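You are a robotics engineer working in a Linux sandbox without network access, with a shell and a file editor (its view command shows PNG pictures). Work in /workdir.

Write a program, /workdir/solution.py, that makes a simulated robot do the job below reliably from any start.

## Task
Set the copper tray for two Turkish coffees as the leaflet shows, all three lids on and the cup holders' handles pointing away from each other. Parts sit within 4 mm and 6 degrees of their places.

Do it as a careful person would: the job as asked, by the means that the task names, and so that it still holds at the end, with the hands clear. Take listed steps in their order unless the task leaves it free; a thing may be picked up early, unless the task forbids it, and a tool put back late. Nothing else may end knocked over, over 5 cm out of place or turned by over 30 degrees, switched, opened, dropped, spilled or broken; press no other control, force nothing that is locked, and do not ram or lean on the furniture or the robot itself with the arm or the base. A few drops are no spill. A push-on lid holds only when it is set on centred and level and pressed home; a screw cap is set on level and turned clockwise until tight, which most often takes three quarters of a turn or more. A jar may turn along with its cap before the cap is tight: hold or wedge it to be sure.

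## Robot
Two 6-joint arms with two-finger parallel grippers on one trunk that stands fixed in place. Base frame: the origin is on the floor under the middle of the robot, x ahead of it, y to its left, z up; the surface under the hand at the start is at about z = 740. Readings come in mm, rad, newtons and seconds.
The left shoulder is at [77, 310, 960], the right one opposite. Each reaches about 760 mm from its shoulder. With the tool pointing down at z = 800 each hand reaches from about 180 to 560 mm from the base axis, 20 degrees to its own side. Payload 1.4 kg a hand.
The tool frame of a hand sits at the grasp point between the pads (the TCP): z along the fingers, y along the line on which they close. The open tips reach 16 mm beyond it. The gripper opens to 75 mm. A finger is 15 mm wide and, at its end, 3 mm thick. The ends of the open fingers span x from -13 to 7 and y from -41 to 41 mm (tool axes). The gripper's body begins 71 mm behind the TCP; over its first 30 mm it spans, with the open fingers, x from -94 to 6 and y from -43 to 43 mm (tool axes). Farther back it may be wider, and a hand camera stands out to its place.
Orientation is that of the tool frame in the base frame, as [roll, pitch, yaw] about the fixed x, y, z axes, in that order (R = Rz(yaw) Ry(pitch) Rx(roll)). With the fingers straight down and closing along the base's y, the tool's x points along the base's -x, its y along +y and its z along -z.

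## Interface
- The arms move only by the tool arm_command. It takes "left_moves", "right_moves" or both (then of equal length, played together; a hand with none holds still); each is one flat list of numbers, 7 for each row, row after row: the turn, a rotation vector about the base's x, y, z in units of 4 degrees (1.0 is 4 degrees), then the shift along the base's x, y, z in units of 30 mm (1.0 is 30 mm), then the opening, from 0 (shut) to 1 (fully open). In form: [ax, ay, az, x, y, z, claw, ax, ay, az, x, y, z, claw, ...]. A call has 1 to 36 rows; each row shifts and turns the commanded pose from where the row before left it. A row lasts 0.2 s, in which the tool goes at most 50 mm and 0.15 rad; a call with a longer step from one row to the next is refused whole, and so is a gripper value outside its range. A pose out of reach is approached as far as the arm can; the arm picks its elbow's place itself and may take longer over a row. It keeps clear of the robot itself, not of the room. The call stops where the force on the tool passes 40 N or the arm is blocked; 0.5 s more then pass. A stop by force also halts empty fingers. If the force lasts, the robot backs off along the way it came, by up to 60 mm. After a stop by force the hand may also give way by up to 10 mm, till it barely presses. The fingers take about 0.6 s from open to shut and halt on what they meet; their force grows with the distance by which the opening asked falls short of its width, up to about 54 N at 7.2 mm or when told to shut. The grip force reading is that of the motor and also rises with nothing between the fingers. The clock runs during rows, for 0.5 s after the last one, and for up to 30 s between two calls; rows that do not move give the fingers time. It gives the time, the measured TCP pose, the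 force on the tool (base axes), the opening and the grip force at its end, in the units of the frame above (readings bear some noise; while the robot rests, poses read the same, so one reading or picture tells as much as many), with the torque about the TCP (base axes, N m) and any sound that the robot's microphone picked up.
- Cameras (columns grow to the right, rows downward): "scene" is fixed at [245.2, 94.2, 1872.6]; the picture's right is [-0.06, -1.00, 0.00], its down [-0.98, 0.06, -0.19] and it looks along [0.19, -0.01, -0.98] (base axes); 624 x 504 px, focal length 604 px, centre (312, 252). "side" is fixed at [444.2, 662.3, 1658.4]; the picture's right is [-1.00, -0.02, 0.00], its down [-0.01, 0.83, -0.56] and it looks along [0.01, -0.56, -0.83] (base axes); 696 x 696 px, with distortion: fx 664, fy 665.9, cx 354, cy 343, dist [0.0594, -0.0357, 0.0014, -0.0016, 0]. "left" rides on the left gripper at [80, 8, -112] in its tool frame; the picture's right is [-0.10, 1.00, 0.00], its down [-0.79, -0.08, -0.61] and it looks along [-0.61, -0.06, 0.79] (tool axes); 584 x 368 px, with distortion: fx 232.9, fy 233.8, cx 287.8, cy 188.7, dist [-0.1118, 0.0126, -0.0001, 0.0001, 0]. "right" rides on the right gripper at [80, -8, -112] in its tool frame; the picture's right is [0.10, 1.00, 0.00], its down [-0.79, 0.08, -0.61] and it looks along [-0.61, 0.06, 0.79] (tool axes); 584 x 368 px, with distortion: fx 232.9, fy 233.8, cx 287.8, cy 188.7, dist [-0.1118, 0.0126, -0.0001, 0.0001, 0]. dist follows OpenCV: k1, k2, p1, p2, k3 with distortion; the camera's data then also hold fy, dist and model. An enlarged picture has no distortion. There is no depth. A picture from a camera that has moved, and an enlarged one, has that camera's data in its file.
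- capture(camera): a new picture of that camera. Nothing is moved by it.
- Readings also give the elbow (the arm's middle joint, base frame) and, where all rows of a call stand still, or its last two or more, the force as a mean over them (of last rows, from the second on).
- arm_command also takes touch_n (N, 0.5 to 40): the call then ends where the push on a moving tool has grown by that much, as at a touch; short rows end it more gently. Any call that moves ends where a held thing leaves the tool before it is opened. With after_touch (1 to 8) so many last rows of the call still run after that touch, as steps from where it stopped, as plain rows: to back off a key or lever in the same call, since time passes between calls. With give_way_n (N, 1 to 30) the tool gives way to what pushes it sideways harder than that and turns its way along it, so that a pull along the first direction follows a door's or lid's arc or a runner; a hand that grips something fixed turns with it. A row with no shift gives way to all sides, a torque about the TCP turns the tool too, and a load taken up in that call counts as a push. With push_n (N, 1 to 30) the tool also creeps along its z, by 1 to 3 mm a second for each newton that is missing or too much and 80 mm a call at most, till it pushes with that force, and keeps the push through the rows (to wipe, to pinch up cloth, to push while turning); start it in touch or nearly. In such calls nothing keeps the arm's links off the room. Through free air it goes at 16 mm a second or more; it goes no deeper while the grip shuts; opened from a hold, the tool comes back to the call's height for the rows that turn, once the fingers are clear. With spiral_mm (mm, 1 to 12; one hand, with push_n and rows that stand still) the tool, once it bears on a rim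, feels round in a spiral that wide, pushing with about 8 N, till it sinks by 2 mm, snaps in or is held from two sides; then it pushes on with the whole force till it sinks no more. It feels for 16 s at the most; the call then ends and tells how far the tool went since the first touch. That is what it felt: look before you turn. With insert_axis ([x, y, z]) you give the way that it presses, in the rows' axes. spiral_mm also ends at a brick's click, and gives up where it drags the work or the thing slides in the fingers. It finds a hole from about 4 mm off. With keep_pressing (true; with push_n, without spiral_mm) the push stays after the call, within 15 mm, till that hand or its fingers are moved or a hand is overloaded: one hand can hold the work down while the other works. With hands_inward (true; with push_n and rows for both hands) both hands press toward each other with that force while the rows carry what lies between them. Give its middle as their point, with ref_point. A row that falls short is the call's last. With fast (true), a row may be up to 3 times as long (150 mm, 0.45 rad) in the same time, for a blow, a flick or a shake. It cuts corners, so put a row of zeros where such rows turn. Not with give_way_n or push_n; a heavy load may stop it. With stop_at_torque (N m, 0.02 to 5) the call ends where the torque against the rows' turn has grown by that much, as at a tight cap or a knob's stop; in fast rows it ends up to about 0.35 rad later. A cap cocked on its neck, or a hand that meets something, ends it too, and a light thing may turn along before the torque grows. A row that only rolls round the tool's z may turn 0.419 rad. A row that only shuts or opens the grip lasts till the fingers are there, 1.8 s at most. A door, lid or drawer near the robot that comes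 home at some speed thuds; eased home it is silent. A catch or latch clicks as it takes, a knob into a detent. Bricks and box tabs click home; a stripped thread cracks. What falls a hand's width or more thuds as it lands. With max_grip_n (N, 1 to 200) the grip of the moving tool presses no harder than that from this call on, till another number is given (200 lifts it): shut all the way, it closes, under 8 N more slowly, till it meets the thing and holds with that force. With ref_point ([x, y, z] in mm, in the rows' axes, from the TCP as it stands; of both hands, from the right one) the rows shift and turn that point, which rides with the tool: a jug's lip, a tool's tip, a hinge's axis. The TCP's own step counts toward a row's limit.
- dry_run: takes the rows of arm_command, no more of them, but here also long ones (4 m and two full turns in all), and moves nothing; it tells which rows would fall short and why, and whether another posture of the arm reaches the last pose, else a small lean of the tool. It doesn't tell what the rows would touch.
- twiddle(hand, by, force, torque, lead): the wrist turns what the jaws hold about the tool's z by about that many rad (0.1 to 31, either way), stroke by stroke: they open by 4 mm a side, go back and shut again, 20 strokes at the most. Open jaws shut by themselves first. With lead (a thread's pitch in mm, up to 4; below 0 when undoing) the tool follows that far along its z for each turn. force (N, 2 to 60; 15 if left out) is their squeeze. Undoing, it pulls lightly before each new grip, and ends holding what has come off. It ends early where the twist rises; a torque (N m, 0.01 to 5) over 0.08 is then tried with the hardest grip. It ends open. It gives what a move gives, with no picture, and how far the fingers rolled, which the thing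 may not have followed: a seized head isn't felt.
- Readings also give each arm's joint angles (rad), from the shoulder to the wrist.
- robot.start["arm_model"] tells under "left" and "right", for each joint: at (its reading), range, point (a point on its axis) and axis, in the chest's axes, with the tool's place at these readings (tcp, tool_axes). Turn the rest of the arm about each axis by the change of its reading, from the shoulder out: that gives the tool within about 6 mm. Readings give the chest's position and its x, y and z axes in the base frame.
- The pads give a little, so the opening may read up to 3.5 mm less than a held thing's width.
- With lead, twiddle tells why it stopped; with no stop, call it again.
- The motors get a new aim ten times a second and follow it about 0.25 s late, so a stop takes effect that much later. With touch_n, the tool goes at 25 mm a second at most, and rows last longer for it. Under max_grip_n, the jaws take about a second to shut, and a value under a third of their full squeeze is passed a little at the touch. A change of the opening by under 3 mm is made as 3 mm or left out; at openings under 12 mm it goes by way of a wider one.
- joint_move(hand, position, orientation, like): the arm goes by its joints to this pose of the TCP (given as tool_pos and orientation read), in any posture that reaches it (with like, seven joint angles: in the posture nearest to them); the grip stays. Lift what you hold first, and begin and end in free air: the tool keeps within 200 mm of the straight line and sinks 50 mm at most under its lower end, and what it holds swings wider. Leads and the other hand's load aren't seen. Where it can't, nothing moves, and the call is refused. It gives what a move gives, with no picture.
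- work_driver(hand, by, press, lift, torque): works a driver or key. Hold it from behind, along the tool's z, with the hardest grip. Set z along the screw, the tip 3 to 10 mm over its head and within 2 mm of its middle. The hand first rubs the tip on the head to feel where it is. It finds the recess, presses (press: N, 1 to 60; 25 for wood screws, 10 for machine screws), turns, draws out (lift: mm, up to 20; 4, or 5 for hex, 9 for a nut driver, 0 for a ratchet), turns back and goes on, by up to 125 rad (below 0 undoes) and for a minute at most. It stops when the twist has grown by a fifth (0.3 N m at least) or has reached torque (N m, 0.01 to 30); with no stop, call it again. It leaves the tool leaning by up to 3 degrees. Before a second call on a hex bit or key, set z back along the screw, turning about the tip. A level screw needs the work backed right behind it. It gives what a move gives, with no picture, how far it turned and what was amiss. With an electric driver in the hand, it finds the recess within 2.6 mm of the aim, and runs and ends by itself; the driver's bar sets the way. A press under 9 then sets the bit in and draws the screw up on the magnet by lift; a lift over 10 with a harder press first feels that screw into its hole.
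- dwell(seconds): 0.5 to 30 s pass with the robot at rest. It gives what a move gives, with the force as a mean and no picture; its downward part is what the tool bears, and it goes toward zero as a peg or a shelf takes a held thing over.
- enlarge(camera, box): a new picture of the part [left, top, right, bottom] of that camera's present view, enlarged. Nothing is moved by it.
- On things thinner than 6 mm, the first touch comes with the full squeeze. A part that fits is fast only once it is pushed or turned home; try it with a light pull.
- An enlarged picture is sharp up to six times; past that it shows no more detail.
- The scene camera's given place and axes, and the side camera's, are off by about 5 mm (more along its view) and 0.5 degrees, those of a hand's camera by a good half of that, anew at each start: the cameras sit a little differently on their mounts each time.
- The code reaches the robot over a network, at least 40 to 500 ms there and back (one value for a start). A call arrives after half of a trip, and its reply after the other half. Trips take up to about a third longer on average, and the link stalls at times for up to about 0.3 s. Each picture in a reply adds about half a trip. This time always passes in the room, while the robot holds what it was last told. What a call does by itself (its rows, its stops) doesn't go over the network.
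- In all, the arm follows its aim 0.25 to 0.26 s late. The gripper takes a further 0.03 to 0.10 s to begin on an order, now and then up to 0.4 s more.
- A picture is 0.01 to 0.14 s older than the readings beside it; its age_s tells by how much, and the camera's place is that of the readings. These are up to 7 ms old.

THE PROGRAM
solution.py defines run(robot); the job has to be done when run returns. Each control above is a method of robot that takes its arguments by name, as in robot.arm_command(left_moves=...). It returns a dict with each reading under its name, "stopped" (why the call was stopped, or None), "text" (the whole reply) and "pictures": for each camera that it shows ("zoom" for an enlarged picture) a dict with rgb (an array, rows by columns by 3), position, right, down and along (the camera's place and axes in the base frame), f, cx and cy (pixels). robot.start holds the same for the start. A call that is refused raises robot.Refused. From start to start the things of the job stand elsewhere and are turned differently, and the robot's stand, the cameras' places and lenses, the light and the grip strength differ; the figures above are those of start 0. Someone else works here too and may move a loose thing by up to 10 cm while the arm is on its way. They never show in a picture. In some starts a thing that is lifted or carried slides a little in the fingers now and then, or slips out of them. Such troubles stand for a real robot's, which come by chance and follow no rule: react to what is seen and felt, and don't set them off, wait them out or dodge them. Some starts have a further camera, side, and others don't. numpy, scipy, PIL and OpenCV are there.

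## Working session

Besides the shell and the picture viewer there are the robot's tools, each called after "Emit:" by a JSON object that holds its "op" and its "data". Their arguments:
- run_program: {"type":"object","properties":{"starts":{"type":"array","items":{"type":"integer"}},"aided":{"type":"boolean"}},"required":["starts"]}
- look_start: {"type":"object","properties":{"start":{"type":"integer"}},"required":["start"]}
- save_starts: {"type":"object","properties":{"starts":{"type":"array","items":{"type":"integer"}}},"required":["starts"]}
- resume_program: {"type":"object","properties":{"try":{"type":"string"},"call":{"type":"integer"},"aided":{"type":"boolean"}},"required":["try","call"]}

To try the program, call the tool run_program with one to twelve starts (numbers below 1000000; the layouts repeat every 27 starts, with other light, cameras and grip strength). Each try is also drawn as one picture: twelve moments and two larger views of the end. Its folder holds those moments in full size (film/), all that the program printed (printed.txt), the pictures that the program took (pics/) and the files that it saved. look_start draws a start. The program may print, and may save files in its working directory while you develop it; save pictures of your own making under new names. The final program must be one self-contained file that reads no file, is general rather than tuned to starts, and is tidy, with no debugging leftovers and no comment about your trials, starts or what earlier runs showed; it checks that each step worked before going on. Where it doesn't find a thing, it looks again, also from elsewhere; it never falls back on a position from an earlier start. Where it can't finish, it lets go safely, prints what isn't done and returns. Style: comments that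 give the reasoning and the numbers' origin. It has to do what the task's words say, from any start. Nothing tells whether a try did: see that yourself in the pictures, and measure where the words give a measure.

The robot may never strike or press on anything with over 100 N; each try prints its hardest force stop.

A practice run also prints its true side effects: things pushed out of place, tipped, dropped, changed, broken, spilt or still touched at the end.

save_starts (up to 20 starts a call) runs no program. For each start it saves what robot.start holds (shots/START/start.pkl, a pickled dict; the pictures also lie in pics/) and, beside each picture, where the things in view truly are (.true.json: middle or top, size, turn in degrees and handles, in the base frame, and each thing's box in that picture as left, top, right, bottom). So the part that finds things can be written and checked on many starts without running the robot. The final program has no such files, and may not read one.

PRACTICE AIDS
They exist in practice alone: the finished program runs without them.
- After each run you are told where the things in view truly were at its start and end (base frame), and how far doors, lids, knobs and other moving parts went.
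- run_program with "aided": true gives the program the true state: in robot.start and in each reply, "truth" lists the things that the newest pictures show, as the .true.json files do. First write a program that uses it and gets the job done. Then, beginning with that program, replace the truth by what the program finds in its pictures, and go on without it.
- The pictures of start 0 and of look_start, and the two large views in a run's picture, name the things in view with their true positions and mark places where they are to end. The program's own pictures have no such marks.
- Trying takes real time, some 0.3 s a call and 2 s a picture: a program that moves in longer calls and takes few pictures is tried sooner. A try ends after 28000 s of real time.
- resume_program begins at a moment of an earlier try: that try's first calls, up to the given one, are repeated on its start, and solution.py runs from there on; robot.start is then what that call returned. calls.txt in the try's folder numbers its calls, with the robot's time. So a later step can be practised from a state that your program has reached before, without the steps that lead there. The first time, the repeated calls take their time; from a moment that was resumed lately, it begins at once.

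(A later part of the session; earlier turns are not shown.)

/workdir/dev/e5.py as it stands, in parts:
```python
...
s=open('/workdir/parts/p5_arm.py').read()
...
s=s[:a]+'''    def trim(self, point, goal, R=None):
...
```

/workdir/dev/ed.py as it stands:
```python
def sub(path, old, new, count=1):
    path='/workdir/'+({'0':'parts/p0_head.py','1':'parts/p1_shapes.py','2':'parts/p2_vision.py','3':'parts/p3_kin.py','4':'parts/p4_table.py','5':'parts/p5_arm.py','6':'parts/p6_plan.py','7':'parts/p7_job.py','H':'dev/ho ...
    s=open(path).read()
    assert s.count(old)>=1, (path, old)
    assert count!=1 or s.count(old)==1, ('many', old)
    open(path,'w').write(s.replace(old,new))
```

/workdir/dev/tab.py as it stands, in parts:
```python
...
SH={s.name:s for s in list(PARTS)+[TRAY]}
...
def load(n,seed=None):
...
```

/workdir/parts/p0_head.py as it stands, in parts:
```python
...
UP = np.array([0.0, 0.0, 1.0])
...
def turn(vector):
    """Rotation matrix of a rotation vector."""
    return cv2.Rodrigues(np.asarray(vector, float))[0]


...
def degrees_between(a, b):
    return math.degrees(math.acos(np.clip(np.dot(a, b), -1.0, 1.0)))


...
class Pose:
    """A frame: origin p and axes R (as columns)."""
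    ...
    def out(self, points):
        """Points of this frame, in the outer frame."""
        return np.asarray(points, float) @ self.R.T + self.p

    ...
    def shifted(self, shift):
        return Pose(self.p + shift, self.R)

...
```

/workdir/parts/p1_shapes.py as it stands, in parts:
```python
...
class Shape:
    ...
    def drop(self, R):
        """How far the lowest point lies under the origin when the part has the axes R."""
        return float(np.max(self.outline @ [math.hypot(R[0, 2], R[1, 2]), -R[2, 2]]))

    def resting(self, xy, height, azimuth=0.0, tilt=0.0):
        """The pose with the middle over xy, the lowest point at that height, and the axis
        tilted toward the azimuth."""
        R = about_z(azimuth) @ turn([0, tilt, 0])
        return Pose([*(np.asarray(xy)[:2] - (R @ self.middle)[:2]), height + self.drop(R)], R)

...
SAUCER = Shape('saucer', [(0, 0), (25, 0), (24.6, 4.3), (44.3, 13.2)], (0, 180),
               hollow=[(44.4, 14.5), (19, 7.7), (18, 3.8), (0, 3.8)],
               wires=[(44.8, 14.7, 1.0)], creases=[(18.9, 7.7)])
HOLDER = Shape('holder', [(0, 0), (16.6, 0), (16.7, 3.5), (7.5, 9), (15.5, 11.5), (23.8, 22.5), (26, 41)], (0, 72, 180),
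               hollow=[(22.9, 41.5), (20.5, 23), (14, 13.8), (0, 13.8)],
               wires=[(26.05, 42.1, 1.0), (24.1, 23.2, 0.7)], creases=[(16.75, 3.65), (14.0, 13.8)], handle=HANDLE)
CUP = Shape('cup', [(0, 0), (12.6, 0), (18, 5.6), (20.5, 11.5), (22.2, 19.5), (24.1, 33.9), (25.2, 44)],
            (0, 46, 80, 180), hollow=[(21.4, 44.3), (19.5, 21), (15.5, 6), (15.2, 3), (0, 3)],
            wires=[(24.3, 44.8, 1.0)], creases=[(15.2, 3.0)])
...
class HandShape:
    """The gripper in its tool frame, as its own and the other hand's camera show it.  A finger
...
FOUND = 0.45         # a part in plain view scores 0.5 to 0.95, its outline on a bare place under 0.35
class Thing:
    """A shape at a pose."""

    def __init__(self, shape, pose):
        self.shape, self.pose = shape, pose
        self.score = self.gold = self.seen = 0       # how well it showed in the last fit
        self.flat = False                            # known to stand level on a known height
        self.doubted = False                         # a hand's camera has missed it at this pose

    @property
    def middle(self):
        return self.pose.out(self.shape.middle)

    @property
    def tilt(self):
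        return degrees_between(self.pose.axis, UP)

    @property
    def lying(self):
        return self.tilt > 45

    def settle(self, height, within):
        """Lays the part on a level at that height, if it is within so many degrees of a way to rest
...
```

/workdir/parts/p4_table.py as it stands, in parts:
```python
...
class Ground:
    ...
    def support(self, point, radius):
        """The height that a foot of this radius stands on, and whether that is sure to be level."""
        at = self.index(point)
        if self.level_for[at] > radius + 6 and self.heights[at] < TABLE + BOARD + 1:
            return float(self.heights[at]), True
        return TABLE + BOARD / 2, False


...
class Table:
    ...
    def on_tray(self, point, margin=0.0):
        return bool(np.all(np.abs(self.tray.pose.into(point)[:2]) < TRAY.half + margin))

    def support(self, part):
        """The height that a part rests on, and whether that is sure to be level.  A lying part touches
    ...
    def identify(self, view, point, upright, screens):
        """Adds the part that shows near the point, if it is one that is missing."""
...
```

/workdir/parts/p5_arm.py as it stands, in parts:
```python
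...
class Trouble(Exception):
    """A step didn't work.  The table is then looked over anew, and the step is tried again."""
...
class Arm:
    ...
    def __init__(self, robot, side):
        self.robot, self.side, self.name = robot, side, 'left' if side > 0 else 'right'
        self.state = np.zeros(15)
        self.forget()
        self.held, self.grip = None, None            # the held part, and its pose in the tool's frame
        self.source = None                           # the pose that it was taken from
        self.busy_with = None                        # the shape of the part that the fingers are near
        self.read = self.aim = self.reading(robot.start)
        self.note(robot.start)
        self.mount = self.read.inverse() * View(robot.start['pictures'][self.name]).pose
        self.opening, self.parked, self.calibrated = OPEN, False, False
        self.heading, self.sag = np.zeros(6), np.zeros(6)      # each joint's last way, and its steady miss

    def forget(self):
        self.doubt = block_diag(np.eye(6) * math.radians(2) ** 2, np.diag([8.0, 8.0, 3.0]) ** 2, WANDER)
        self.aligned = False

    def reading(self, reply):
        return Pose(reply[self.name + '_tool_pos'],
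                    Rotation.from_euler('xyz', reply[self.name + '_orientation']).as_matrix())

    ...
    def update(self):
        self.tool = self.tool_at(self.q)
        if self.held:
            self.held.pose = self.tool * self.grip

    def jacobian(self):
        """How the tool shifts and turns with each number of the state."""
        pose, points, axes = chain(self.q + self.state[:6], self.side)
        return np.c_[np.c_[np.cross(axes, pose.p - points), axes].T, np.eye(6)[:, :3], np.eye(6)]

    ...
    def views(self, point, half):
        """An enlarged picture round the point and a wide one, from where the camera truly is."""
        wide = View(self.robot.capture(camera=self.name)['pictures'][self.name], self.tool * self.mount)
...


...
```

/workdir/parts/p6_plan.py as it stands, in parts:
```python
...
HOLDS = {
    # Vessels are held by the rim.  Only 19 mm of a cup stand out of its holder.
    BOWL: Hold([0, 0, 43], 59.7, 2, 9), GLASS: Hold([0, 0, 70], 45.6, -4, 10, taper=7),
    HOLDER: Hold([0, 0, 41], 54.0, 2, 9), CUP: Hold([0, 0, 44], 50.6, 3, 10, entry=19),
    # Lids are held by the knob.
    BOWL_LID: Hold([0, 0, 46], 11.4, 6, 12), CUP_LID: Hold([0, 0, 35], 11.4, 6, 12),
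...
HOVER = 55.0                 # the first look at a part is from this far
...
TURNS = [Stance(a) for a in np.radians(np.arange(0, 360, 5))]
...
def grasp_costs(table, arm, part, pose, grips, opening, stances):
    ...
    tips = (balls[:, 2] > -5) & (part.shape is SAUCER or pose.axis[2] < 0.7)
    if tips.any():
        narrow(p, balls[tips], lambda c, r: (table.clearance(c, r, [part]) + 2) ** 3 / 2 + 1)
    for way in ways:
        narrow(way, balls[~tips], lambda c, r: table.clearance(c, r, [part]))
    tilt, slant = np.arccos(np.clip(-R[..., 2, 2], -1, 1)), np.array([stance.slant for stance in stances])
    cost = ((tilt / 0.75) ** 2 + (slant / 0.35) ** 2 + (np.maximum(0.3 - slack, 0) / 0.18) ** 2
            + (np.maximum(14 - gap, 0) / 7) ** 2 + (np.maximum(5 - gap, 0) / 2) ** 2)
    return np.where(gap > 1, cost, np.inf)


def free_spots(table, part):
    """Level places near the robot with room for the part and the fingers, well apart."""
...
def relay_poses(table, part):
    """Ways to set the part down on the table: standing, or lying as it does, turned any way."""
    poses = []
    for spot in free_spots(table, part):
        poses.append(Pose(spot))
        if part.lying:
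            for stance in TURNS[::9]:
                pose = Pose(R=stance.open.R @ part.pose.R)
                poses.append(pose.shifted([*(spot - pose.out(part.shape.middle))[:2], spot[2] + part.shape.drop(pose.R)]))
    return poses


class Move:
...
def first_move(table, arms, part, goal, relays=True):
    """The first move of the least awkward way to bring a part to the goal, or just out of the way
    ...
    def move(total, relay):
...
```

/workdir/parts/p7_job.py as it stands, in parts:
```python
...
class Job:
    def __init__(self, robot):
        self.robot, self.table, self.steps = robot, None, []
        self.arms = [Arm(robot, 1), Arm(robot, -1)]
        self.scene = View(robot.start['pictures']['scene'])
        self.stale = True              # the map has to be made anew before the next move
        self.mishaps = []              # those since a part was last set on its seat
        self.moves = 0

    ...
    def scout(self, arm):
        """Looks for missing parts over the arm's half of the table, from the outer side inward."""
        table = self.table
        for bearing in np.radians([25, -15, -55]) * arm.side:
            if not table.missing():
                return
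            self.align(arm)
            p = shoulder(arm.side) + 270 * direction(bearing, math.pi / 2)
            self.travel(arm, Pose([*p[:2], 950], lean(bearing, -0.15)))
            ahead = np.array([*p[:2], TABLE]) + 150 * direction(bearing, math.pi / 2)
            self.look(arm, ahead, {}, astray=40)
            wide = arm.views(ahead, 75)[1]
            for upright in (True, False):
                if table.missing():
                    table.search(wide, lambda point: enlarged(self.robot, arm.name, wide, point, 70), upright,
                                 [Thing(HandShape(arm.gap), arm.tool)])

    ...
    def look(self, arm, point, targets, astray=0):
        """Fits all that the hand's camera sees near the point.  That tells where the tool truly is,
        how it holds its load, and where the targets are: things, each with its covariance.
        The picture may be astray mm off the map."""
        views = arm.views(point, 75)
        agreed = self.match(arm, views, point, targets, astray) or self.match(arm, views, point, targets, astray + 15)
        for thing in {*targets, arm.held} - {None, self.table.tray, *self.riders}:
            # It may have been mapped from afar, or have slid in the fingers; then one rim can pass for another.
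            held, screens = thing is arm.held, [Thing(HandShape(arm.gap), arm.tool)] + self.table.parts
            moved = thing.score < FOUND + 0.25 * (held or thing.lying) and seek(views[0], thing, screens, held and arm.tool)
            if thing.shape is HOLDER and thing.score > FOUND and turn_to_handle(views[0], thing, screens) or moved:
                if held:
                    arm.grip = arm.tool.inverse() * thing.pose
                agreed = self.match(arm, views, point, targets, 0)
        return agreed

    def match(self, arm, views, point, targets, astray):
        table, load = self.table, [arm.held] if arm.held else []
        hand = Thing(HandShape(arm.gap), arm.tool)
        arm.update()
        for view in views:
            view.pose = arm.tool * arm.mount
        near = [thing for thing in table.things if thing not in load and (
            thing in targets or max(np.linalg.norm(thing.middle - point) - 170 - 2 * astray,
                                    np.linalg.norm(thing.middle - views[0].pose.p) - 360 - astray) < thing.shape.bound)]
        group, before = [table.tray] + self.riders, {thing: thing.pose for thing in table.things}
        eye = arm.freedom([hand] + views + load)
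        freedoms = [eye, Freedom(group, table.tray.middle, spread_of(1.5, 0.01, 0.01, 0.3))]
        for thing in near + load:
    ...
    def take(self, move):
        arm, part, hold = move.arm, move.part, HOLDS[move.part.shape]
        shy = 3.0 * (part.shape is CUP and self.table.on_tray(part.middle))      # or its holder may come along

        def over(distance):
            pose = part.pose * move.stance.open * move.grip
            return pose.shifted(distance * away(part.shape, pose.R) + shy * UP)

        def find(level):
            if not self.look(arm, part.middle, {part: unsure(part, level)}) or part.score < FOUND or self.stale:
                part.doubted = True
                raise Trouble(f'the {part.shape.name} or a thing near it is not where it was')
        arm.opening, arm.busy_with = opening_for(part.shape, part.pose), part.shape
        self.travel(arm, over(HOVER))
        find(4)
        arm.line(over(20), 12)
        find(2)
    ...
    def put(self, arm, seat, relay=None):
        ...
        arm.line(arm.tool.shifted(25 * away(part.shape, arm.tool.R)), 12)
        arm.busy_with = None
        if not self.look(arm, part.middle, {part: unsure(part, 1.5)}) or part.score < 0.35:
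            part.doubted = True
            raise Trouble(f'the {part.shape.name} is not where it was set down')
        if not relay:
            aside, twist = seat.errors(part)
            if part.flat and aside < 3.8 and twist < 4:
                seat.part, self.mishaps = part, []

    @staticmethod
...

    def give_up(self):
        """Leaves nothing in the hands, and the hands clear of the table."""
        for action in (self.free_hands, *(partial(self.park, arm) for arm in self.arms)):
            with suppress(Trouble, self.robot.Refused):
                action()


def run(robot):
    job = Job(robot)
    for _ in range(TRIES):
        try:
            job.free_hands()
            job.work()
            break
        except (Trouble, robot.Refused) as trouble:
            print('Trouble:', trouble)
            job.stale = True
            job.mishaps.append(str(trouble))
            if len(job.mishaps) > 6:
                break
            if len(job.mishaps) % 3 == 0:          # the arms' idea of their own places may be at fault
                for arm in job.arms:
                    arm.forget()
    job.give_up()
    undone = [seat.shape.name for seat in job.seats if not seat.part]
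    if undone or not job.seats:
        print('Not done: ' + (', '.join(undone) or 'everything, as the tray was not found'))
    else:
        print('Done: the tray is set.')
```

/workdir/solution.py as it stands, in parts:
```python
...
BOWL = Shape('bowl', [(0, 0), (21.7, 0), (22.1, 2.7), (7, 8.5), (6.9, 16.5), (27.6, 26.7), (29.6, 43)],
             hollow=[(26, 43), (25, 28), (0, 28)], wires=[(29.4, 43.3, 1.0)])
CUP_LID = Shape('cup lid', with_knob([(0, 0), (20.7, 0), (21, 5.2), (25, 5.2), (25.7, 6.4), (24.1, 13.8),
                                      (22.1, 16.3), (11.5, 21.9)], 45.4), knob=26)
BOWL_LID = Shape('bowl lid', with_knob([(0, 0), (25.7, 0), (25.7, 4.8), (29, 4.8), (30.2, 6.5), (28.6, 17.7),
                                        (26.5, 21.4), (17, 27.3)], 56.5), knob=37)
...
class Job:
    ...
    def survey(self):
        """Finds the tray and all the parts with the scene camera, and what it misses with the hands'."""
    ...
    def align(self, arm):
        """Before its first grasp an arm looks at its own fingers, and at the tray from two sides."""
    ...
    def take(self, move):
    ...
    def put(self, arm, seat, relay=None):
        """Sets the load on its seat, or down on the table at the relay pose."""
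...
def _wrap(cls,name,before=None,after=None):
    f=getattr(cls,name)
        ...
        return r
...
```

```bash
cd /workdir/dev; cat > e.py <<'E'
from ed import sub
sub(6,'''    """Ways to set the part down on the table: standing, or lying as it does, turned any way."""
    poses = []
    for spot in free_spots(table, part):
        poses.append(Pose(spot))
        if part.lying:
            for stance in TURNS[::9]:
                pose = Pose(R=stance.open.R @ part.pose.R)
                poses.append(pose.shifted([*(spot - pose.out(part.shape.middle))[:2], spot[2] + part.shape.drop(pose.R)]))
    return poses
''','''    """Ways to set the part down on the table: standing or, if it lies, on its side, turned any way."""
    poses, shape = [], part.shape
    side = part.pose.R if shape is HOLDER else turn([0, shape.rests[np.abs(shape.rests - math.pi / 2).argmin()], 0])
    for spot in free_spots(table, part):
        poses.append(Pose(spot))
        for stance in TURNS[::9] if part.lying and shape is not SAUCER else []:
            pose = Pose(R=stance.open.R @ side)
            poses.append(pose.shifted([*(spot - pose.out(shape.middle))[:2], spot[2] + shape.drop(pose.R)]))
    return poses
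''')
sub(6,'''    return np.where(gap > 1, cost, np.inf)
''','''    for failed in arm.failures:        # another way is worth trying: one that is turned by 35 degrees or more
        cosine = (np.sum(R * failed.R, axis=(-2, -1)) - 1) / 2
        cost += 3 * np.clip((cosine - 0.82) / 0.1, 0, 1) * (np.linalg.norm(p - failed.p, axis=-1) < 1.5 * HOVER)
    return np.where(gap > 1, cost, np.inf)
''')
sub(5,'''        self.read = self.aim = self.reading(robot.start)
''','''        self.failures = []                           # the tool's poses at mishaps that came in a row
        self.read = self.aim = self.reading(robot.start)
''')
sub(7,'''        self.mishaps = []              # those since a part was last set on its seat
''','''        self.mishaps = 0               # since a part was last set on its seat
''')
sub(7,'''                seat.part, self.mishaps = part, []
''','''                seat.part, self.mishaps = part, 0
                for each in self.arms:
                    each.failures.clear()
''')
sub(7,'''            job.stale = True
            job.mishaps.append(str(trouble))
            if len(job.mishaps) > 6:
                break
            if len(job.mishaps) % 3 == 0:          # the arms' idea of their own places may be at fault
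                for arm in job.arms:
                    arm.forget()
''','''            if not job.start_over():
                break
''')
sub(7,'''    def give_up(self):
''','''    def start_over(self):
        """Draws the lessons from a mishap, and tells whether another try is worth while."""
        self.stale = True
        self.mishaps += 1
        for arm in self.arms:
            if self.mishaps > 1 and arm.busy_with:
                arm.failures.append(arm.tool)
            if self.mishaps % 3 == 0:              # the arm's idea of its own place may be at fault
                arm.forget()
        return self.mishaps < 9

    def give_up(self):
''')
sub(7,'''                part.doubted = True
                raise Trouble(f'the {part.shape.name} or a thing near it is not where it was')
''','''                part.doubted = True
                if part.score < FOUND and not table.on_tray(part.middle):
                    table.parts.remove(part)       # from close by it may turn out to lie otherwise
                    table.identify(arm.views(part.middle, 75)[0], part.middle, False, [arm.hand] + table.parts)
                raise Trouble(f'the {part.shape.name} or a thing near it is not where it was')
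''')
sub(7,'''        arm, part, hold = move.arm, move.part, HOLDS[move.part.shape]
        shy = 3.0 * (part.shape is CUP and self.table.on_tray(part.middle))      # or its holder may come along
''','''        table, arm, part, hold = self.table, move.arm, move.part, HOLDS[move.part.shape]
        shy = 3.0 * (part.shape is CUP and table.on_tray(part.middle))      # or its holder may come along
''')
sub(7,"[Thing(HandShape(arm.gap), arm.tool)])","[arm.hand])")
sub(7,"[Thing(HandShape(arm.gap), arm.tool)] + self.table.parts","[arm.hand] + self.table.parts")
sub(7,'''        table, load = self.table, [arm.held] if arm.held else []
        hand = Thing(HandShape(arm.gap), arm.tool)
        arm.update()
''','''        table, hand, load = self.table, arm.hand, [arm.held] if arm.held else []
        arm.update()
''')
sub(5,'''    def jacobian(self):
''','''    @property
    def hand(self):
        return Thing(HandShape(self.gap), self.tool)

    def jacobian(self):
''')
E
python e.py; cat tab.py; grep -n "mishaps" ../parts/* hooks.py
```

```text
from core import *
SH={s.name:s for s in list(PARTS)+[TRAY]}
class R0:
    def __init__(s,start): s.start=start
def load(n,seed=None):
    d=pickle.load(open(f'/workdir/tables/{n}.pkl','rb'))
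    g=Ground.__new__(Ground); g.__dict__.update(d['ground'])
    g.aside=np.array([cv2.distanceTransform(np.uint8(g.heights<z),cv2.DIST_L2,3).clip(0,99) for z in g.levels])*g.cell-g.cell/2
    T=[]
    for name,(p,R),flat in d['things']:
        t=Thing(SH[name],Pose(p,R)); t.flat=flat; T.append(t)
    job=Job(R0(d['start'])); job.table=Table(g,T[0]); job.table.parts=T[1:]; job.steps=leaflet_steps(job.table)
    if seed is not None:
        rng=np.random.default_rng(seed)
        for a in job.arms: a.state[:6]=rng.normal(0,math.radians(1.5),6); a.state[6:9]=rng.normal(0,[6,6,2])
    return job
if __name__=='__main__':
  for n in sys.argv[1:]:
    job=load(n)
    for t in job.table.parts:
        if t.tilt>30:
            a=job.arms[int(t.middle[1]<0)]; r=(t.middle-shoulder(a.side))[:2]
            print(n,t.shape.name,t.middle,'axis',t.pose.axis,f'r {np.linalg.norm(r):.0f} axis-vs-radial {math.degrees(wrap(math.atan2(t.pose.axis[1],t.pose.axis[0])-math.atan2(r[1],r[0]))):.0f}','handle',t.pose.R[:,0] if t.shape is HOLDER else '', 'ground',job.table.ground.heights[job.table.ground.index(t.middle)],job.table.ground.level_for[job.table.ground.index(t.middle)])
    print(n,'missing',[s.name for s in job.table.missing()])
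../parts/p5_arm.py:28:        self.failures = []                           # the tool's poses at mishaps that came in a row
../parts/p7_job.py:59:TRIES = 25               # of mishaps, after which the job is given up
../parts/p7_job.py:69:        self.mishaps = 0               # since a part was last set on its seat
../parts/p7_job.py:454:                seat.part, self.mishaps = part, 0
../parts/p7_job.py:514:        self.mishaps += 1
../parts/p7_job.py:516:            if self.mishaps > 1 and arm.busy_with:
../parts/p7_job.py:518:            if self.mishaps % 3 == 0:              # the arm's idea of its own place may be at fault
../parts/p7_job.py:520:        return self.mishaps < 9
```

```bash
cd /workdir/dev; ls ../tables | head -30 | tr '\n' ' '; cat > t55.py <<'E'
from tab import *
rng=np.random.default_rng(1)
for name,tilt in [('cup lid',95),('cup lid',126),('cup',80),('bowl',78),('bowl lid',95),('bowl lid',126)]:
    out=[]
    for k in range(8):
        job=load(int(rng.choice([2,3,4,5,6,7,8,10,11,12])),k); sh=SH[name]
        part=[p for p in job.table.parts if p.shape is sh][0]
        idx=[i for i,st in enumerate(job.steps) if st[0].shape is sh][0]
        for st in job.steps[:idx]:
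            for seat in st:
                p=[p for p in job.loose_parts if p.shape is seat.shape][0]; p.pose=seat.pose; seat.part=p
        while True:
            xy=np.array([rng.uniform(300,680),rng.uniform(-450,450),745.]); h,lv=job.table.ground.support(xy,25)
            if lv and not job.table.on_tray(xy,35) and all(np.linalg.norm((p.middle-xy)[:2])>p.shape.radius+45 for p in job.table.parts if p is not part): break
        part.pose=sh.resting(xy,h,rng.uniform(0,7),math.radians(tilt)); part.flat=True
        t=time.time(); m=first_move(job.table,job.arms,part,job.steps[idx][0].pose)
        out.append(f"{xy[:2].round().astype(int).tolist()}:{m.cost:.1f}"+('' if m.relay is None else f"r{degrees_between(m.relay.axis,UP):.0f}")+f"({time.time()-t:.0f}s)")
    print(name,tilt,' '.join(out),flush=True)
E
timeout 570 python t55.py
```

```text
0.pkl 1.pkl 15.pkl 1b.pkl 23.pkl 26.pkl 9.pkl Traceback (most recent call last):
  File "/workdir/dev/t55.py", line 6, in <module>
    job=load(int(rng.choice([2,3,4,5,6,7,8,10,11,12])),k); sh=SH[name]
  File "/workdir/dev/tab.py", line 6, in load
    d=pickle.load(open(f'/workdir/tables/{n}.pkl','rb'))
                  ~~~~^^^^^^^^^^^^^^^^^^^^^^^^^^^^^^^^^
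FileNotFoundError: [Errno 2] No such file or directory: '/workdir/tables/6.pkl'
```

```bash
cd /workdir/dev; for s in 54 69 70 72 75 77 78; do cp ../runs/036_start$s/table.pkl ../tables/$s.pkl; done; for s in 56 58 60 62 67 71; do cp ../runs/035_start$s/table.pkl ../tables/$s.pkl; done; sed -i 's/\[2,3,4,5,6,7,8,10,11,12\]/[56,58,60,62,67,71,70,72,75,78]/' t55.py; timeout 570 python t55.py
```

```text
cup lid 95 [660, -169]:2.9(0s) [351, -87]:2.5(0s) [484, 433]:10.5r95(7s) [344, 111]:3.4(0s) [649, -414]:3.3(0s) [544, 317]:2.7(0s) [356, 288]:2.6(0s) [599, -278]:10.7r95(7s)
cup lid 126 [331, 320]:14.8r95(7s) [404, -444]:14.6r95(7s) [618, -196]:inf(0s) [483, 355]:14.7r95(5s) [309, 156]:14.6r95(7s) [592, -259]:inf(0s) [614, -302]:18.5r95(7s) [368, -93]:14.6r95(5s)
cup 80 [464, 331]:2.5(0s) [398, -384]:3.0(0s) [443, -71]:2.5(0s) [649, 171]:2.5(0s) [486, -258]:10.1(7s) [371, -97]:10.5(5s) [448, 427]:2.5(0s) [658, -269]:11.5r80(6s)
bowl 78 [491, -435]:3.4(0s) [584, -51]:3.0(0s) [438, 235]:9.7r78(4s) [666, 36]:12.9r78(4s) [532, -419]:2.2(0s) [359, 9]:1.8(0s) [317, -293]:1.7(0s) [309, -344]:9.7r78(5s)
bowl lid 95 [337, 217]:2.6(0s) [530, -419]:2.5(0s) [308, -376]:2.6(0s) [636, -165]:19.3r95(5s) [324, -366]:3.0(0s) [350, -102]:2.6(0s) [312, 277]:2.6(0s) [309, -391]:4.5(0s)
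bowl lid 126 [519, 420]:19.8r95(4s) [618, -400]:inf(0s) [325, -403]:16.9r95(4s) [352, 435]:19.1r95(5s) [322, 126]:15.4r95(5s) [606, -210]:inf(0s) [583, -336]:inf(0s) [596, -200]:inf(0s)
```

```bash
cd /workdir/dev; cat build.py; cat > lay.py <<'E'


# ---- practice only: the robot gently lays some parts on their sides first
LAY=[(CUP,80),(BOWL,78),(BOWL_LID,95),(CUP_LID,126),(CUP_LID,95)]
def _lay(s):
    while LAY:
        if s.stale: s.survey()
        sh,tilt=LAY.pop(0); rng=np.random.default_rng(int(s.table.tray.pose.p[0]*100)+len(LAY))
        parts=[p for p in s.loose_parts if p.shape is sh and not p.lying]
        if not parts: continue
        part=parts[0]; opts=[]
        spots=free_spots(s.table,part); rng.shuffle(spots)
        for spot in spots:
            for az in rng.uniform(0,7,6):
                pose=sh.resting(spot,spot[2],az,math.radians(tilt)); m=first_move(s.table,s.arms,part,pose,False)
                if m.cost<12: opts.append((m,pose))
            if opts: break
        if not opts: print('LAY none',sh.name,tilt); continue
        m,pose=opts[0]
        if not m.arm.aligned: s.align(m.arm); m=first_move(s.table,s.arms,part,pose,False)
        print('LAY',sh.name,tilt,pose.p,m.cost)
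        s.take(m); s.put(m.arm,None,pose); _last['laid']=1
    if _last.pop('laid',0):
        s.mishaps=0; s.survey(); s.table.parts=[p for p in s.table.parts if not p.lying]; s.stale=True; print('LAID')
_wrap(Job,'work',_lay)
TRIES=14; LIMIT_S=5000
E
cd ..; python dev/build.py dev; cat dev/lay.py >> solution.py; python -c "import solution"
```

```text
import glob,sys
def source(upto=None):
    return ''.join(open(f).read() for f in sorted(glob.glob('/workdir/parts/p*.py')) if upto is None or f.split('/')[-1]<upto)
if __name__=='__main__':
    s=source()
    if 'dev' in sys.argv:
        s+=open('/workdir/dev/hooks.py').read()+'''
_run2=run
def run(robot):
    import contextlib
    with open('log.txt','w',buffering=1) as f, contextlib.redirect_stdout(f):
        try: _run2(robot)
        except Exception: traceback.print_exc(file=f)
    print(''.join(l[:200] for l in open('log.txt') if l.startswith(('!','real','Trouble','Done','Not done')) or 'Error' in l or 'Trouble:' in l))
'''
    open('/workdir/solution.py','w').write(s); print(len(s.splitlines()),'lines')
2135 lines
```

Emit:
{"op": "run_program", "data": {"starts": [56,58,60,62,67,70], "aided": true}}

```text
start 56: the program ran to its end; ended at 722 s after 632 calls; force stops 0; side effects: none; picture: runs/037_start56/film.png
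truly, at the start (base frame, mm): copper coffee tray middle [465.0, 99.0, 747.0], turned -173.0 degrees; metal saucer middle [457.0, 310.0, 756.0], turned -90.0 degrees; cup holder middle [457.0, 433.0, 769.0], turned -37.0 degrees; porcelain cup middle [550.0, 300.0, 770.0], turned -90.0 degrees; small cup lid middle [570.0, 451.0, 770.0], turned 7.0 degrees; small water glass middle [675.0, 408.0, 784.0], turned 74.0 degrees; metal saucer middle [410.0, -197.0, 756.0], turned 17.0 degrees; cup holder middle [420.0, -303.0, 769.0], turned -88.0 degrees; porcelain cup middle [520.0, -190.0, 770.0], turned -84.0 degrees; small cup lid middle [543.0, -325.0, 770.0], turned 131.0 degrees; small water glass middle [624.0, -290.0, 784.0], turned -84.0 degrees; footed sweet bowl middle [625.0, 331.0, 770.0], turned -165.0 degrees; large sweet lid middle [597.0, -204.0, 776.0], turned 17.0 degrees; cup board middle [545.0, 355.0, 744.0], turned -90.0 degrees; sweets board middle [521.0, -245.0, 744.0], turned -84.0 degrees
truly, at the end (base frame, mm): copper coffee tray middle [465.0, 99.0, 747.0], turned -173.0 degrees; metal saucer middle [457.0, 310.0, 756.0], turned -90.0 degrees; cup holder middle [457.0, 433.0, 769.0], turned -37.0 degrees; porcelain cup middle [550.0, 300.0, 770.0], turned -90.0 degrees; small cup lid middle [270.0, 36.0, 764.0], turned 133.0 degrees; small water glass middle [675.0, 408.0, 784.0], turned 74.0 degrees; metal saucer middle [410.0, -197.0, 756.0], turned 17.0 degrees; cup holder middle [420.0, -303.0, 769.0], turned -88.0 degrees; porcelain cup middle [277.0, -279.0, 762.0], turned -140.0 degrees; small cup lid middle [543.0, -325.0, 770.0], turned 131.0 degrees; small water glass middle [624.0, -290.0, 784.0], turned -84.0 degrees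; footed sweet bowl middle [469.0, 63.0, 766.0], turned 102.0 degrees; large sweet lid middle [470.0, 64.0, 810.0], turned 44.0 degrees
Trouble: the bowl or a thing near it is not where it was
Trouble: the cup lid or a thing near it is not where it was
Trouble: the fingers closed to 0 mm on the cup lid
Trouble: the cup lid or a thing near it is not where it was
Trouble: the fingers closed to 0 mm on the cup lid
Trouble: the fingers closed to 0 mm on the cup lid
Trouble: the fingers closed to 0 mm on the cup lid
Trouble: the cup lid or a thing near it is not where it was
Trouble: the fingers closed to 0 mm on the cup lid
Trouble: the fingers closed to 0 mm on the cup lid
Not done: glass, glass, saucer, saucer, holder, holder, cup, cup, cup lid, cup lid
real time 1022.7139179706573

start 58: the program ran to its end; ended at 1266 s after 786 calls; force stops 0; side effects: hw set dome on the floor; picture: runs/037_start58/film.png
truly, at the start (base frame, mm): copper coffee tray middle [505.0, 165.0, 747.0], turned -90.0 degrees; metal saucer middle [437.0, 395.0, 756.0], turned -161.0 degrees; cup holder middle [330.0, 521.0, 761.0], turned 171.0 degrees; porcelain cup middle [552.0, 363.0, 770.0], turned -28.0 degrees; small cup lid middle [486.0, 537.0, 770.0], turned -55.0 degrees; small water glass middle [663.0, 464.0, 784.0], turned -64.0 degrees; metal saucer middle [453.0, -45.0, 756.0], turned 89.0 degrees; cup holder middle [417.0, -191.0, 769.0], turned 91.0 degrees; porcelain cup middle [550.0, -70.0, 770.0], turned -90.0 degrees; small cup lid middle [558.0, -232.0, 770.0], turned 149.0 degrees; small water glass middle [660.0, -193.0, 784.0], turned -6.0 degrees; footed sweet bowl middle [637.0, 377.0, 770.0], turned 96.0 degrees; large sweet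 lid middle [643.0, -75.0, 776.0], turned -90.0 degrees; cup board middle [545.0, 455.0, 744.0], turned -90.0 degrees
truly, at the end (base frame, mm): copper coffee tray middle [505.0, 165.0, 747.0], turned -90.0 degrees; metal saucer middle [437.0, 395.0, 756.0], turned -161.0 degrees; cup holder middle [330.0, 521.0, 761.0], turned 171.0 degrees; porcelain cup middle [552.0, 363.0, 770.0], turned -28.0 degrees; small cup lid middle [486.0, 537.0, 770.0], turned -55.0 degrees; small water glass middle [663.0, 464.0, 784.0], turned -64.0 degrees; metal saucer middle [453.0, -45.0, 756.0], turned 89.0 degrees; cup holder middle [417.0, -191.0, 769.0], turned 91.0 degrees; porcelain cup middle [352.0, 74.0, 762.0], turned -65.0 degrees; small cup lid middle [305.0, -109.0, 764.0], turned -169.0 degrees; small water glass middle [660.0, -193.0, 784.0], turned -6.0 degrees; footed sweet bowl middle [542.0, 163.0, 766.0], turned 31.0 degrees; large sweet lid middle [178.0, -1054.0, 28.0], turned -30.0 degrees
Trouble: the bowl lid is not where it was set down
Trouble: no bowl lid is found
Trouble: the bowl lid or a thing near it is not where it was
Trouble: the bowl lid or a thing near it is not where it was
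Trouble: the left arm does not follow
Trouble: the left arm does not follow
Trouble: no grasp takes the bowl lid to its place
Trouble: no grasp takes the bowl lid to its place
Trouble: no grasp takes the bowl lid to its place
Trouble: no grasp takes the bowl lid to its place
Not done: bowl lid, glass, glass, saucer, saucer, holder, holder, cup, cup, cup lid, cup lid
real time 1899.8414266109467

start 60: the program ran to its end; ended at 1434 s after 1031 calls; force stops 0; side effects: none; picture: runs/037_start60/film.png
truly, at the start (base frame, mm): copper coffee tray middle [505.0, 65.0, 747.0], turned -90.0 degrees; metal saucer middle [432.0, 282.0, 756.0], turned 89.0 degrees; cup holder middle [312.0, 413.0, 761.0], turned 33.0 degrees; porcelain cup middle [530.0, 264.0, 770.0], turned 41.0 degrees; small cup lid middle [512.0, 462.0, 770.0], turned -69.0 degrees; small water glass middle [621.0, 390.0, 784.0], turned 146.0 degrees; metal saucer middle [382.0, -151.0, 753.0], turned -5.0 degrees; cup holder middle [396.0, -281.0, 769.0], turned 86.0 degrees; porcelain cup middle [545.0, -163.0, 770.0], turned -91.0 degrees; small cup lid middle [542.0, -299.0, 770.0], turned 113.0 degrees; small water glass middle [668.0, -323.0, 784.0], turned -153.0 degrees; footed sweet bowl middle [643.0, 305.0, 770.0], turned -90.0 degrees; large sweet lid middle [631.0, -194.0, 776.0], turned -117.0 degrees; cup board middle [545.0, 355.0, 744.0], turned -90.0 degrees; sweets board middle [539.0, -218.0, 744.0], turned -91.0 degrees
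truly, at the end (base frame, mm): copper coffee tray middle [505.0, 65.0, 747.0], turned -90.0 degrees; metal saucer middle [468.0, -24.0, 752.0], turned 110.0 degrees; cup holder middle [465.0, 161.0, 769.0], turned 91.0 degrees; porcelain cup middle [466.0, 151.0, 784.0], turned 71.0 degrees; small cup lid middle [467.0, 151.0, 823.0], turned -143.0 degrees; small water glass middle [564.0, 146.0, 780.0], turned 22.0 degrees; metal saucer middle [466.0, 152.0, 752.0], turned -62.0 degrees; cup holder middle [468.0, -33.0, 769.0], turned -89.0 degrees; porcelain cup middle [468.0, -24.0, 784.0], turned -50.0 degrees; small cup lid middle [468.0, -25.0, 823.0], turned 4.0 degrees; small water glass middle [563.0, -16.0, 780.0], turned 172.0 degrees; footed sweet bowl middle [542.0, 64.0, 766.0], turned 51.0 degrees; large sweet lid middle [543.0, 64.0, 810.0], turned -82.0 degrees
Done: the tray is set.
real time 2051.43261384964

start 62: the program ran to its end; ended at 1019 s after 791 calls; force stops 1, the hardest at 42 N; side effects: hw set lid1 is still touched; picture: runs/037_start62/film.png
truly, at the start (base frame, mm): copper coffee tray middle [505.0, 65.0, 747.0], turned -90.0 degrees; metal saucer middle [453.0, 295.0, 756.0], turned -90.0 degrees; cup holder middle [348.0, 479.0, 761.0], turned 104.0 degrees; porcelain cup middle [546.0, 285.0, 770.0], turned -90.0 degrees; small cup lid middle [568.0, 395.0, 770.0], turned -170.0 degrees; small water glass middle [469.0, 444.0, 784.0], turned 103.0 degrees; metal saucer middle [388.0, -150.0, 753.0], turned 180.0 degrees; cup holder middle [388.0, -341.0, 761.0], turned -10.0 degrees; porcelain cup middle [550.0, -170.0, 770.0], turned -90.0 degrees; small cup lid middle [511.0, -278.0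, 770.0], turned -27.0 degrees; small water glass middle [681.0, -299.0, 784.0], turned -134.0 degrees; footed sweet bowl middle [627.0, 306.0, 770.0], turned -21.0 degrees; large sweet lid middle [626.0, -133.0, 776.0], turned -170.0 degrees; sweets board middle [545.0, -225.0, 744.0], turned -90.0 degrees; cup board middle [541.0, 340.0, 744.0], turned -90.0 degrees
truly, at the end (base frame, mm): copper coffee tray middle [505.0, 65.0, 747.0], turned -90.0 degrees; metal saucer middle [468.0, -24.0, 752.0], turned -119.0 degrees; cup holder middle [467.0, 161.0, 769.0], turned 91.0 degrees; porcelain cup middle [466.0, 151.0, 784.0], turned 41.0 degrees; small cup lid middle [466.0, 150.0, 823.0], turned -56.0 degrees; small water glass middle [564.0, 146.0, 780.0], turned -72.0 degrees; metal saucer middle [468.0, 153.0, 752.0], turned 123.0 degrees; cup holder middle [467.0, -33.0, 769.0], turned -91.0 degrees; porcelain cup middle [467.0, -23.0, 784.0], turned 45.0 degrees; small cup lid middle [152.0, -537.0, 983.0], turned -163.0 degrees; small water glass middle [563.0, -16.0, 780.0], turned -143.0 degrees; footed sweet bowl middle [540.0, 65.0, 766.0], turned -101.0 degrees; large sweet lid middle [540.0, 65.0, 810.0], turned -168.0 degrees
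! infinite stance inf [ 247.9 -301.1  758.5]
Trouble: the cup cannot be set down as it is held
Trouble: the bowl or a thing near it is not where it was
Trouble: the cup lid does not sit in the fingers as it should
Trouble: the right arm was stopped: stopped in row 6 (right hand): the force on the tool passed its limit at 42 N (the readings are from after the stop); the commanded pose is now the measured one
Trouble: the cup lid cannot be set down as it is held
Trouble: the cup lid cannot be set down as it is held
Trouble: the cup lid cannot be set down as it is held
Trouble: the cup lid cannot be set down as it is held
Trouble: the cup lid cannot be set down as it is held
Trouble: the cup lid cannot be set down as it is held
Trouble: the cup lid cannot be set down as it is held
Not done: cup lid
real time 1392.518224954605

start 67: the program ran to its end; ended at 1786 s after 1288 calls; force stops 0; side effects: none; picture: runs/037_start67/film.png
truly, at the start (base frame, mm): copper coffee tray middle [442.0, -49.0, 747.0], turned 180.0 degrees; metal saucer middle [438.0, 149.0, 756.0], turned 75.0 degrees; cup holder middle [413.0, 352.0, 769.0], turned -90.0 degrees; porcelain cup middle [554.0, 214.0, 770.0], turned -33.0 degrees; small cup lid middle [545.0, 300.0, 770.0], turned -93.0 degrees; small water glass middle [615.0, 347.0, 784.0], turned 68.0 degrees; metal saucer middle [405.0, -249.0, 756.0], turned 37.0 degrees; cup holder middle [318.0, -429.0, 761.0], turned -107.0 degrees; porcelain cup middle [642.0, -160.0, 762.0], turned -162.0 degrees; small cup lid middle [524.0, -390.0, 770.0], turned -91.0 degrees; small water glass middle [612.0, -419.0, 784.0], turned 19.0 degrees; footed sweet bowl middle [632.0, 191.0, 770.0], turned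 -93.0 degrees; large sweet lid middle [655.0, -312.0, 776.0], turned 67.0 degrees; sweets board middle [520.0, -335.0, 744.0], turned -91.0 degrees; cup board middle [537.0, 246.0, 744.0], turned -93.0 degrees; teal t-shirt middle [666.0, 511.0, 771.0], its own corners (two of the hem, then the upper outer ends) [[700.0, 483.0, 742.0], [642.0, 494.0, 741.0], [580.0, 479.0, 741.0], [714.0, 548.0, 741.0]], the middle of its top edge [609.0, 526.0, 762.0], 20% lying open
truly, at the end (base frame, mm): copper coffee tray middle [442.0, -47.0, 747.0], turned 180.0 degrees; metal saucer middle [356.0, -8.0, 752.0], turned 92.0 degrees; cup holder middle [347.0, -7.0, 769.0], turned 178.0 degrees; porcelain cup middle [356.0, -8.0, 784.0], turned 32.0 degrees; small cup lid middle [355.0, -8.0, 823.0], turned 115.0 degrees; small water glass middle [359.0, -103.0, 780.0], turned -58.0 degrees; metal saucer middle [529.0, -10.0, 752.0], turned 55.0 degrees; cup holder middle [539.0, -9.0, 769.0], turned 0.0 degrees; porcelain cup middle [531.0, -9.0, 784.0], turned -162.0 degrees; small cup lid middle [259.0, 350.0, 764.0], turned 170.0 degrees; small water glass middle [507.0, -97.0, 782.0], turned 10.0 degrees; footed sweet bowl middle [442.0, -83.0, 766.0], turned 137.0 degrees; large sweet lid middle [442.0, -82.0, 810.0], turned 78.0 degrees
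Trouble: the cup lid or a thing near it is not where it was
Trouble: the fingers closed to 0 mm on the cup lid
Trouble: the fingers closed to 0 mm on the cup lid
Trouble: no grasp takes the cup lid to its place
Trouble: no grasp takes the cup lid to its place
Trouble: the cup lid or a thing near it is not where it was
Trouble: the fingers closed to 0 mm on the cup lid
Trouble: the cup lid or a thing near it is not where it was
Trouble: the fingers closed to 0 mm on the cup lid
Trouble: the cup lid or a thing near it is not where it was
Trouble: the cup lid or a thing near it is not where it was
Trouble: the fingers closed to 0 mm on the cup lid
Trouble: a cup lid is in the way and cannot be moved
Trouble: a cup lid is in the way and cannot be moved
Not done: glass, cup lid
real time 2716.960656642914

start 70: the program ran to its end; ended at 1490 s after 974 calls; force stops 0; side effects: none; picture: runs/037_start70/film.png
truly, at the start (base frame, mm): copper coffee tray middle [505.0, 65.0, 747.0], turned -90.0 degrees; metal saucer middle [440.0, 324.0, 756.0], turned -93.0 degrees; cup holder middle [422.0, 437.0, 769.0], turned -115.0 degrees; porcelain cup middle [533.0, 309.0, 770.0], turned -93.0 degrees; small cup lid middle [539.0, 418.0, 770.0], turned -93.0 degrees; small water glass middle [637.0, 448.0, 784.0], turned -118.0 degrees; metal saucer middle [457.0, -180.0, 756.0], turned -90.0 degrees; cup holder middle [314.0, -143.0, 761.0], turned 147.0 degrees; porcelain cup middle [550.0, -170.0, 770.0], turned -90.0 degrees; small cup lid middle [512.0, -328.0, 770.0], turned -117.0 degrees; small water glass middle [661.0, -304.0, 784.0], turned 19.0 degrees; footed sweet bowl middle [616.0, 362.0, 770.0], turned -81.0 degrees; large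 sweet lid middle [679.0, -199.0, 776.0], turned -155.0 degrees; sweets board middle [545.0, -225.0, 744.0], turned -90.0 degrees; cup board middle [531.0, 364.0, 744.0], turned -93.0 degrees
truly, at the end (base frame, mm): copper coffee tray middle [505.0, 65.0, 747.0], turned -90.0 degrees; metal saucer middle [468.0, 154.0, 752.0], turned -78.0 degrees; cup holder middle [468.0, 162.0, 769.0], turned 90.0 degrees; porcelain cup middle [467.0, 153.0, 784.0], turned 72.0 degrees; small cup lid middle [467.0, 153.0, 823.0], turned -134.0 degrees; small water glass middle [564.0, 147.0, 780.0], turned 102.0 degrees; metal saucer middle [468.0, -24.0, 752.0], turned -83.0 degrees; cup holder middle [469.0, -33.0, 769.0], turned -89.0 degrees; porcelain cup middle [467.0, -23.0, 784.0], turned 150.0 degrees; small cup lid middle [467.0, -23.0, 823.0], turned -83.0 degrees; small water glass middle [564.0, -16.0, 780.0], turned -3.0 degrees; footed sweet bowl middle [541.0, 66.0, 766.0], turned -135.0 degrees; large sweet lid middle [541.0, 67.0, 810.0], turned -168.0 degrees
Trouble: the bowl lid or a thing near it is not where it was
Trouble: the bowl lid or a thing near it is not where it was
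Trouble: the bowl lid or a thing near it is not where it was
Trouble: the bowl lid or a thing near it is not where it was
Done: the tray is set.
real time 2030.1003153324127
```

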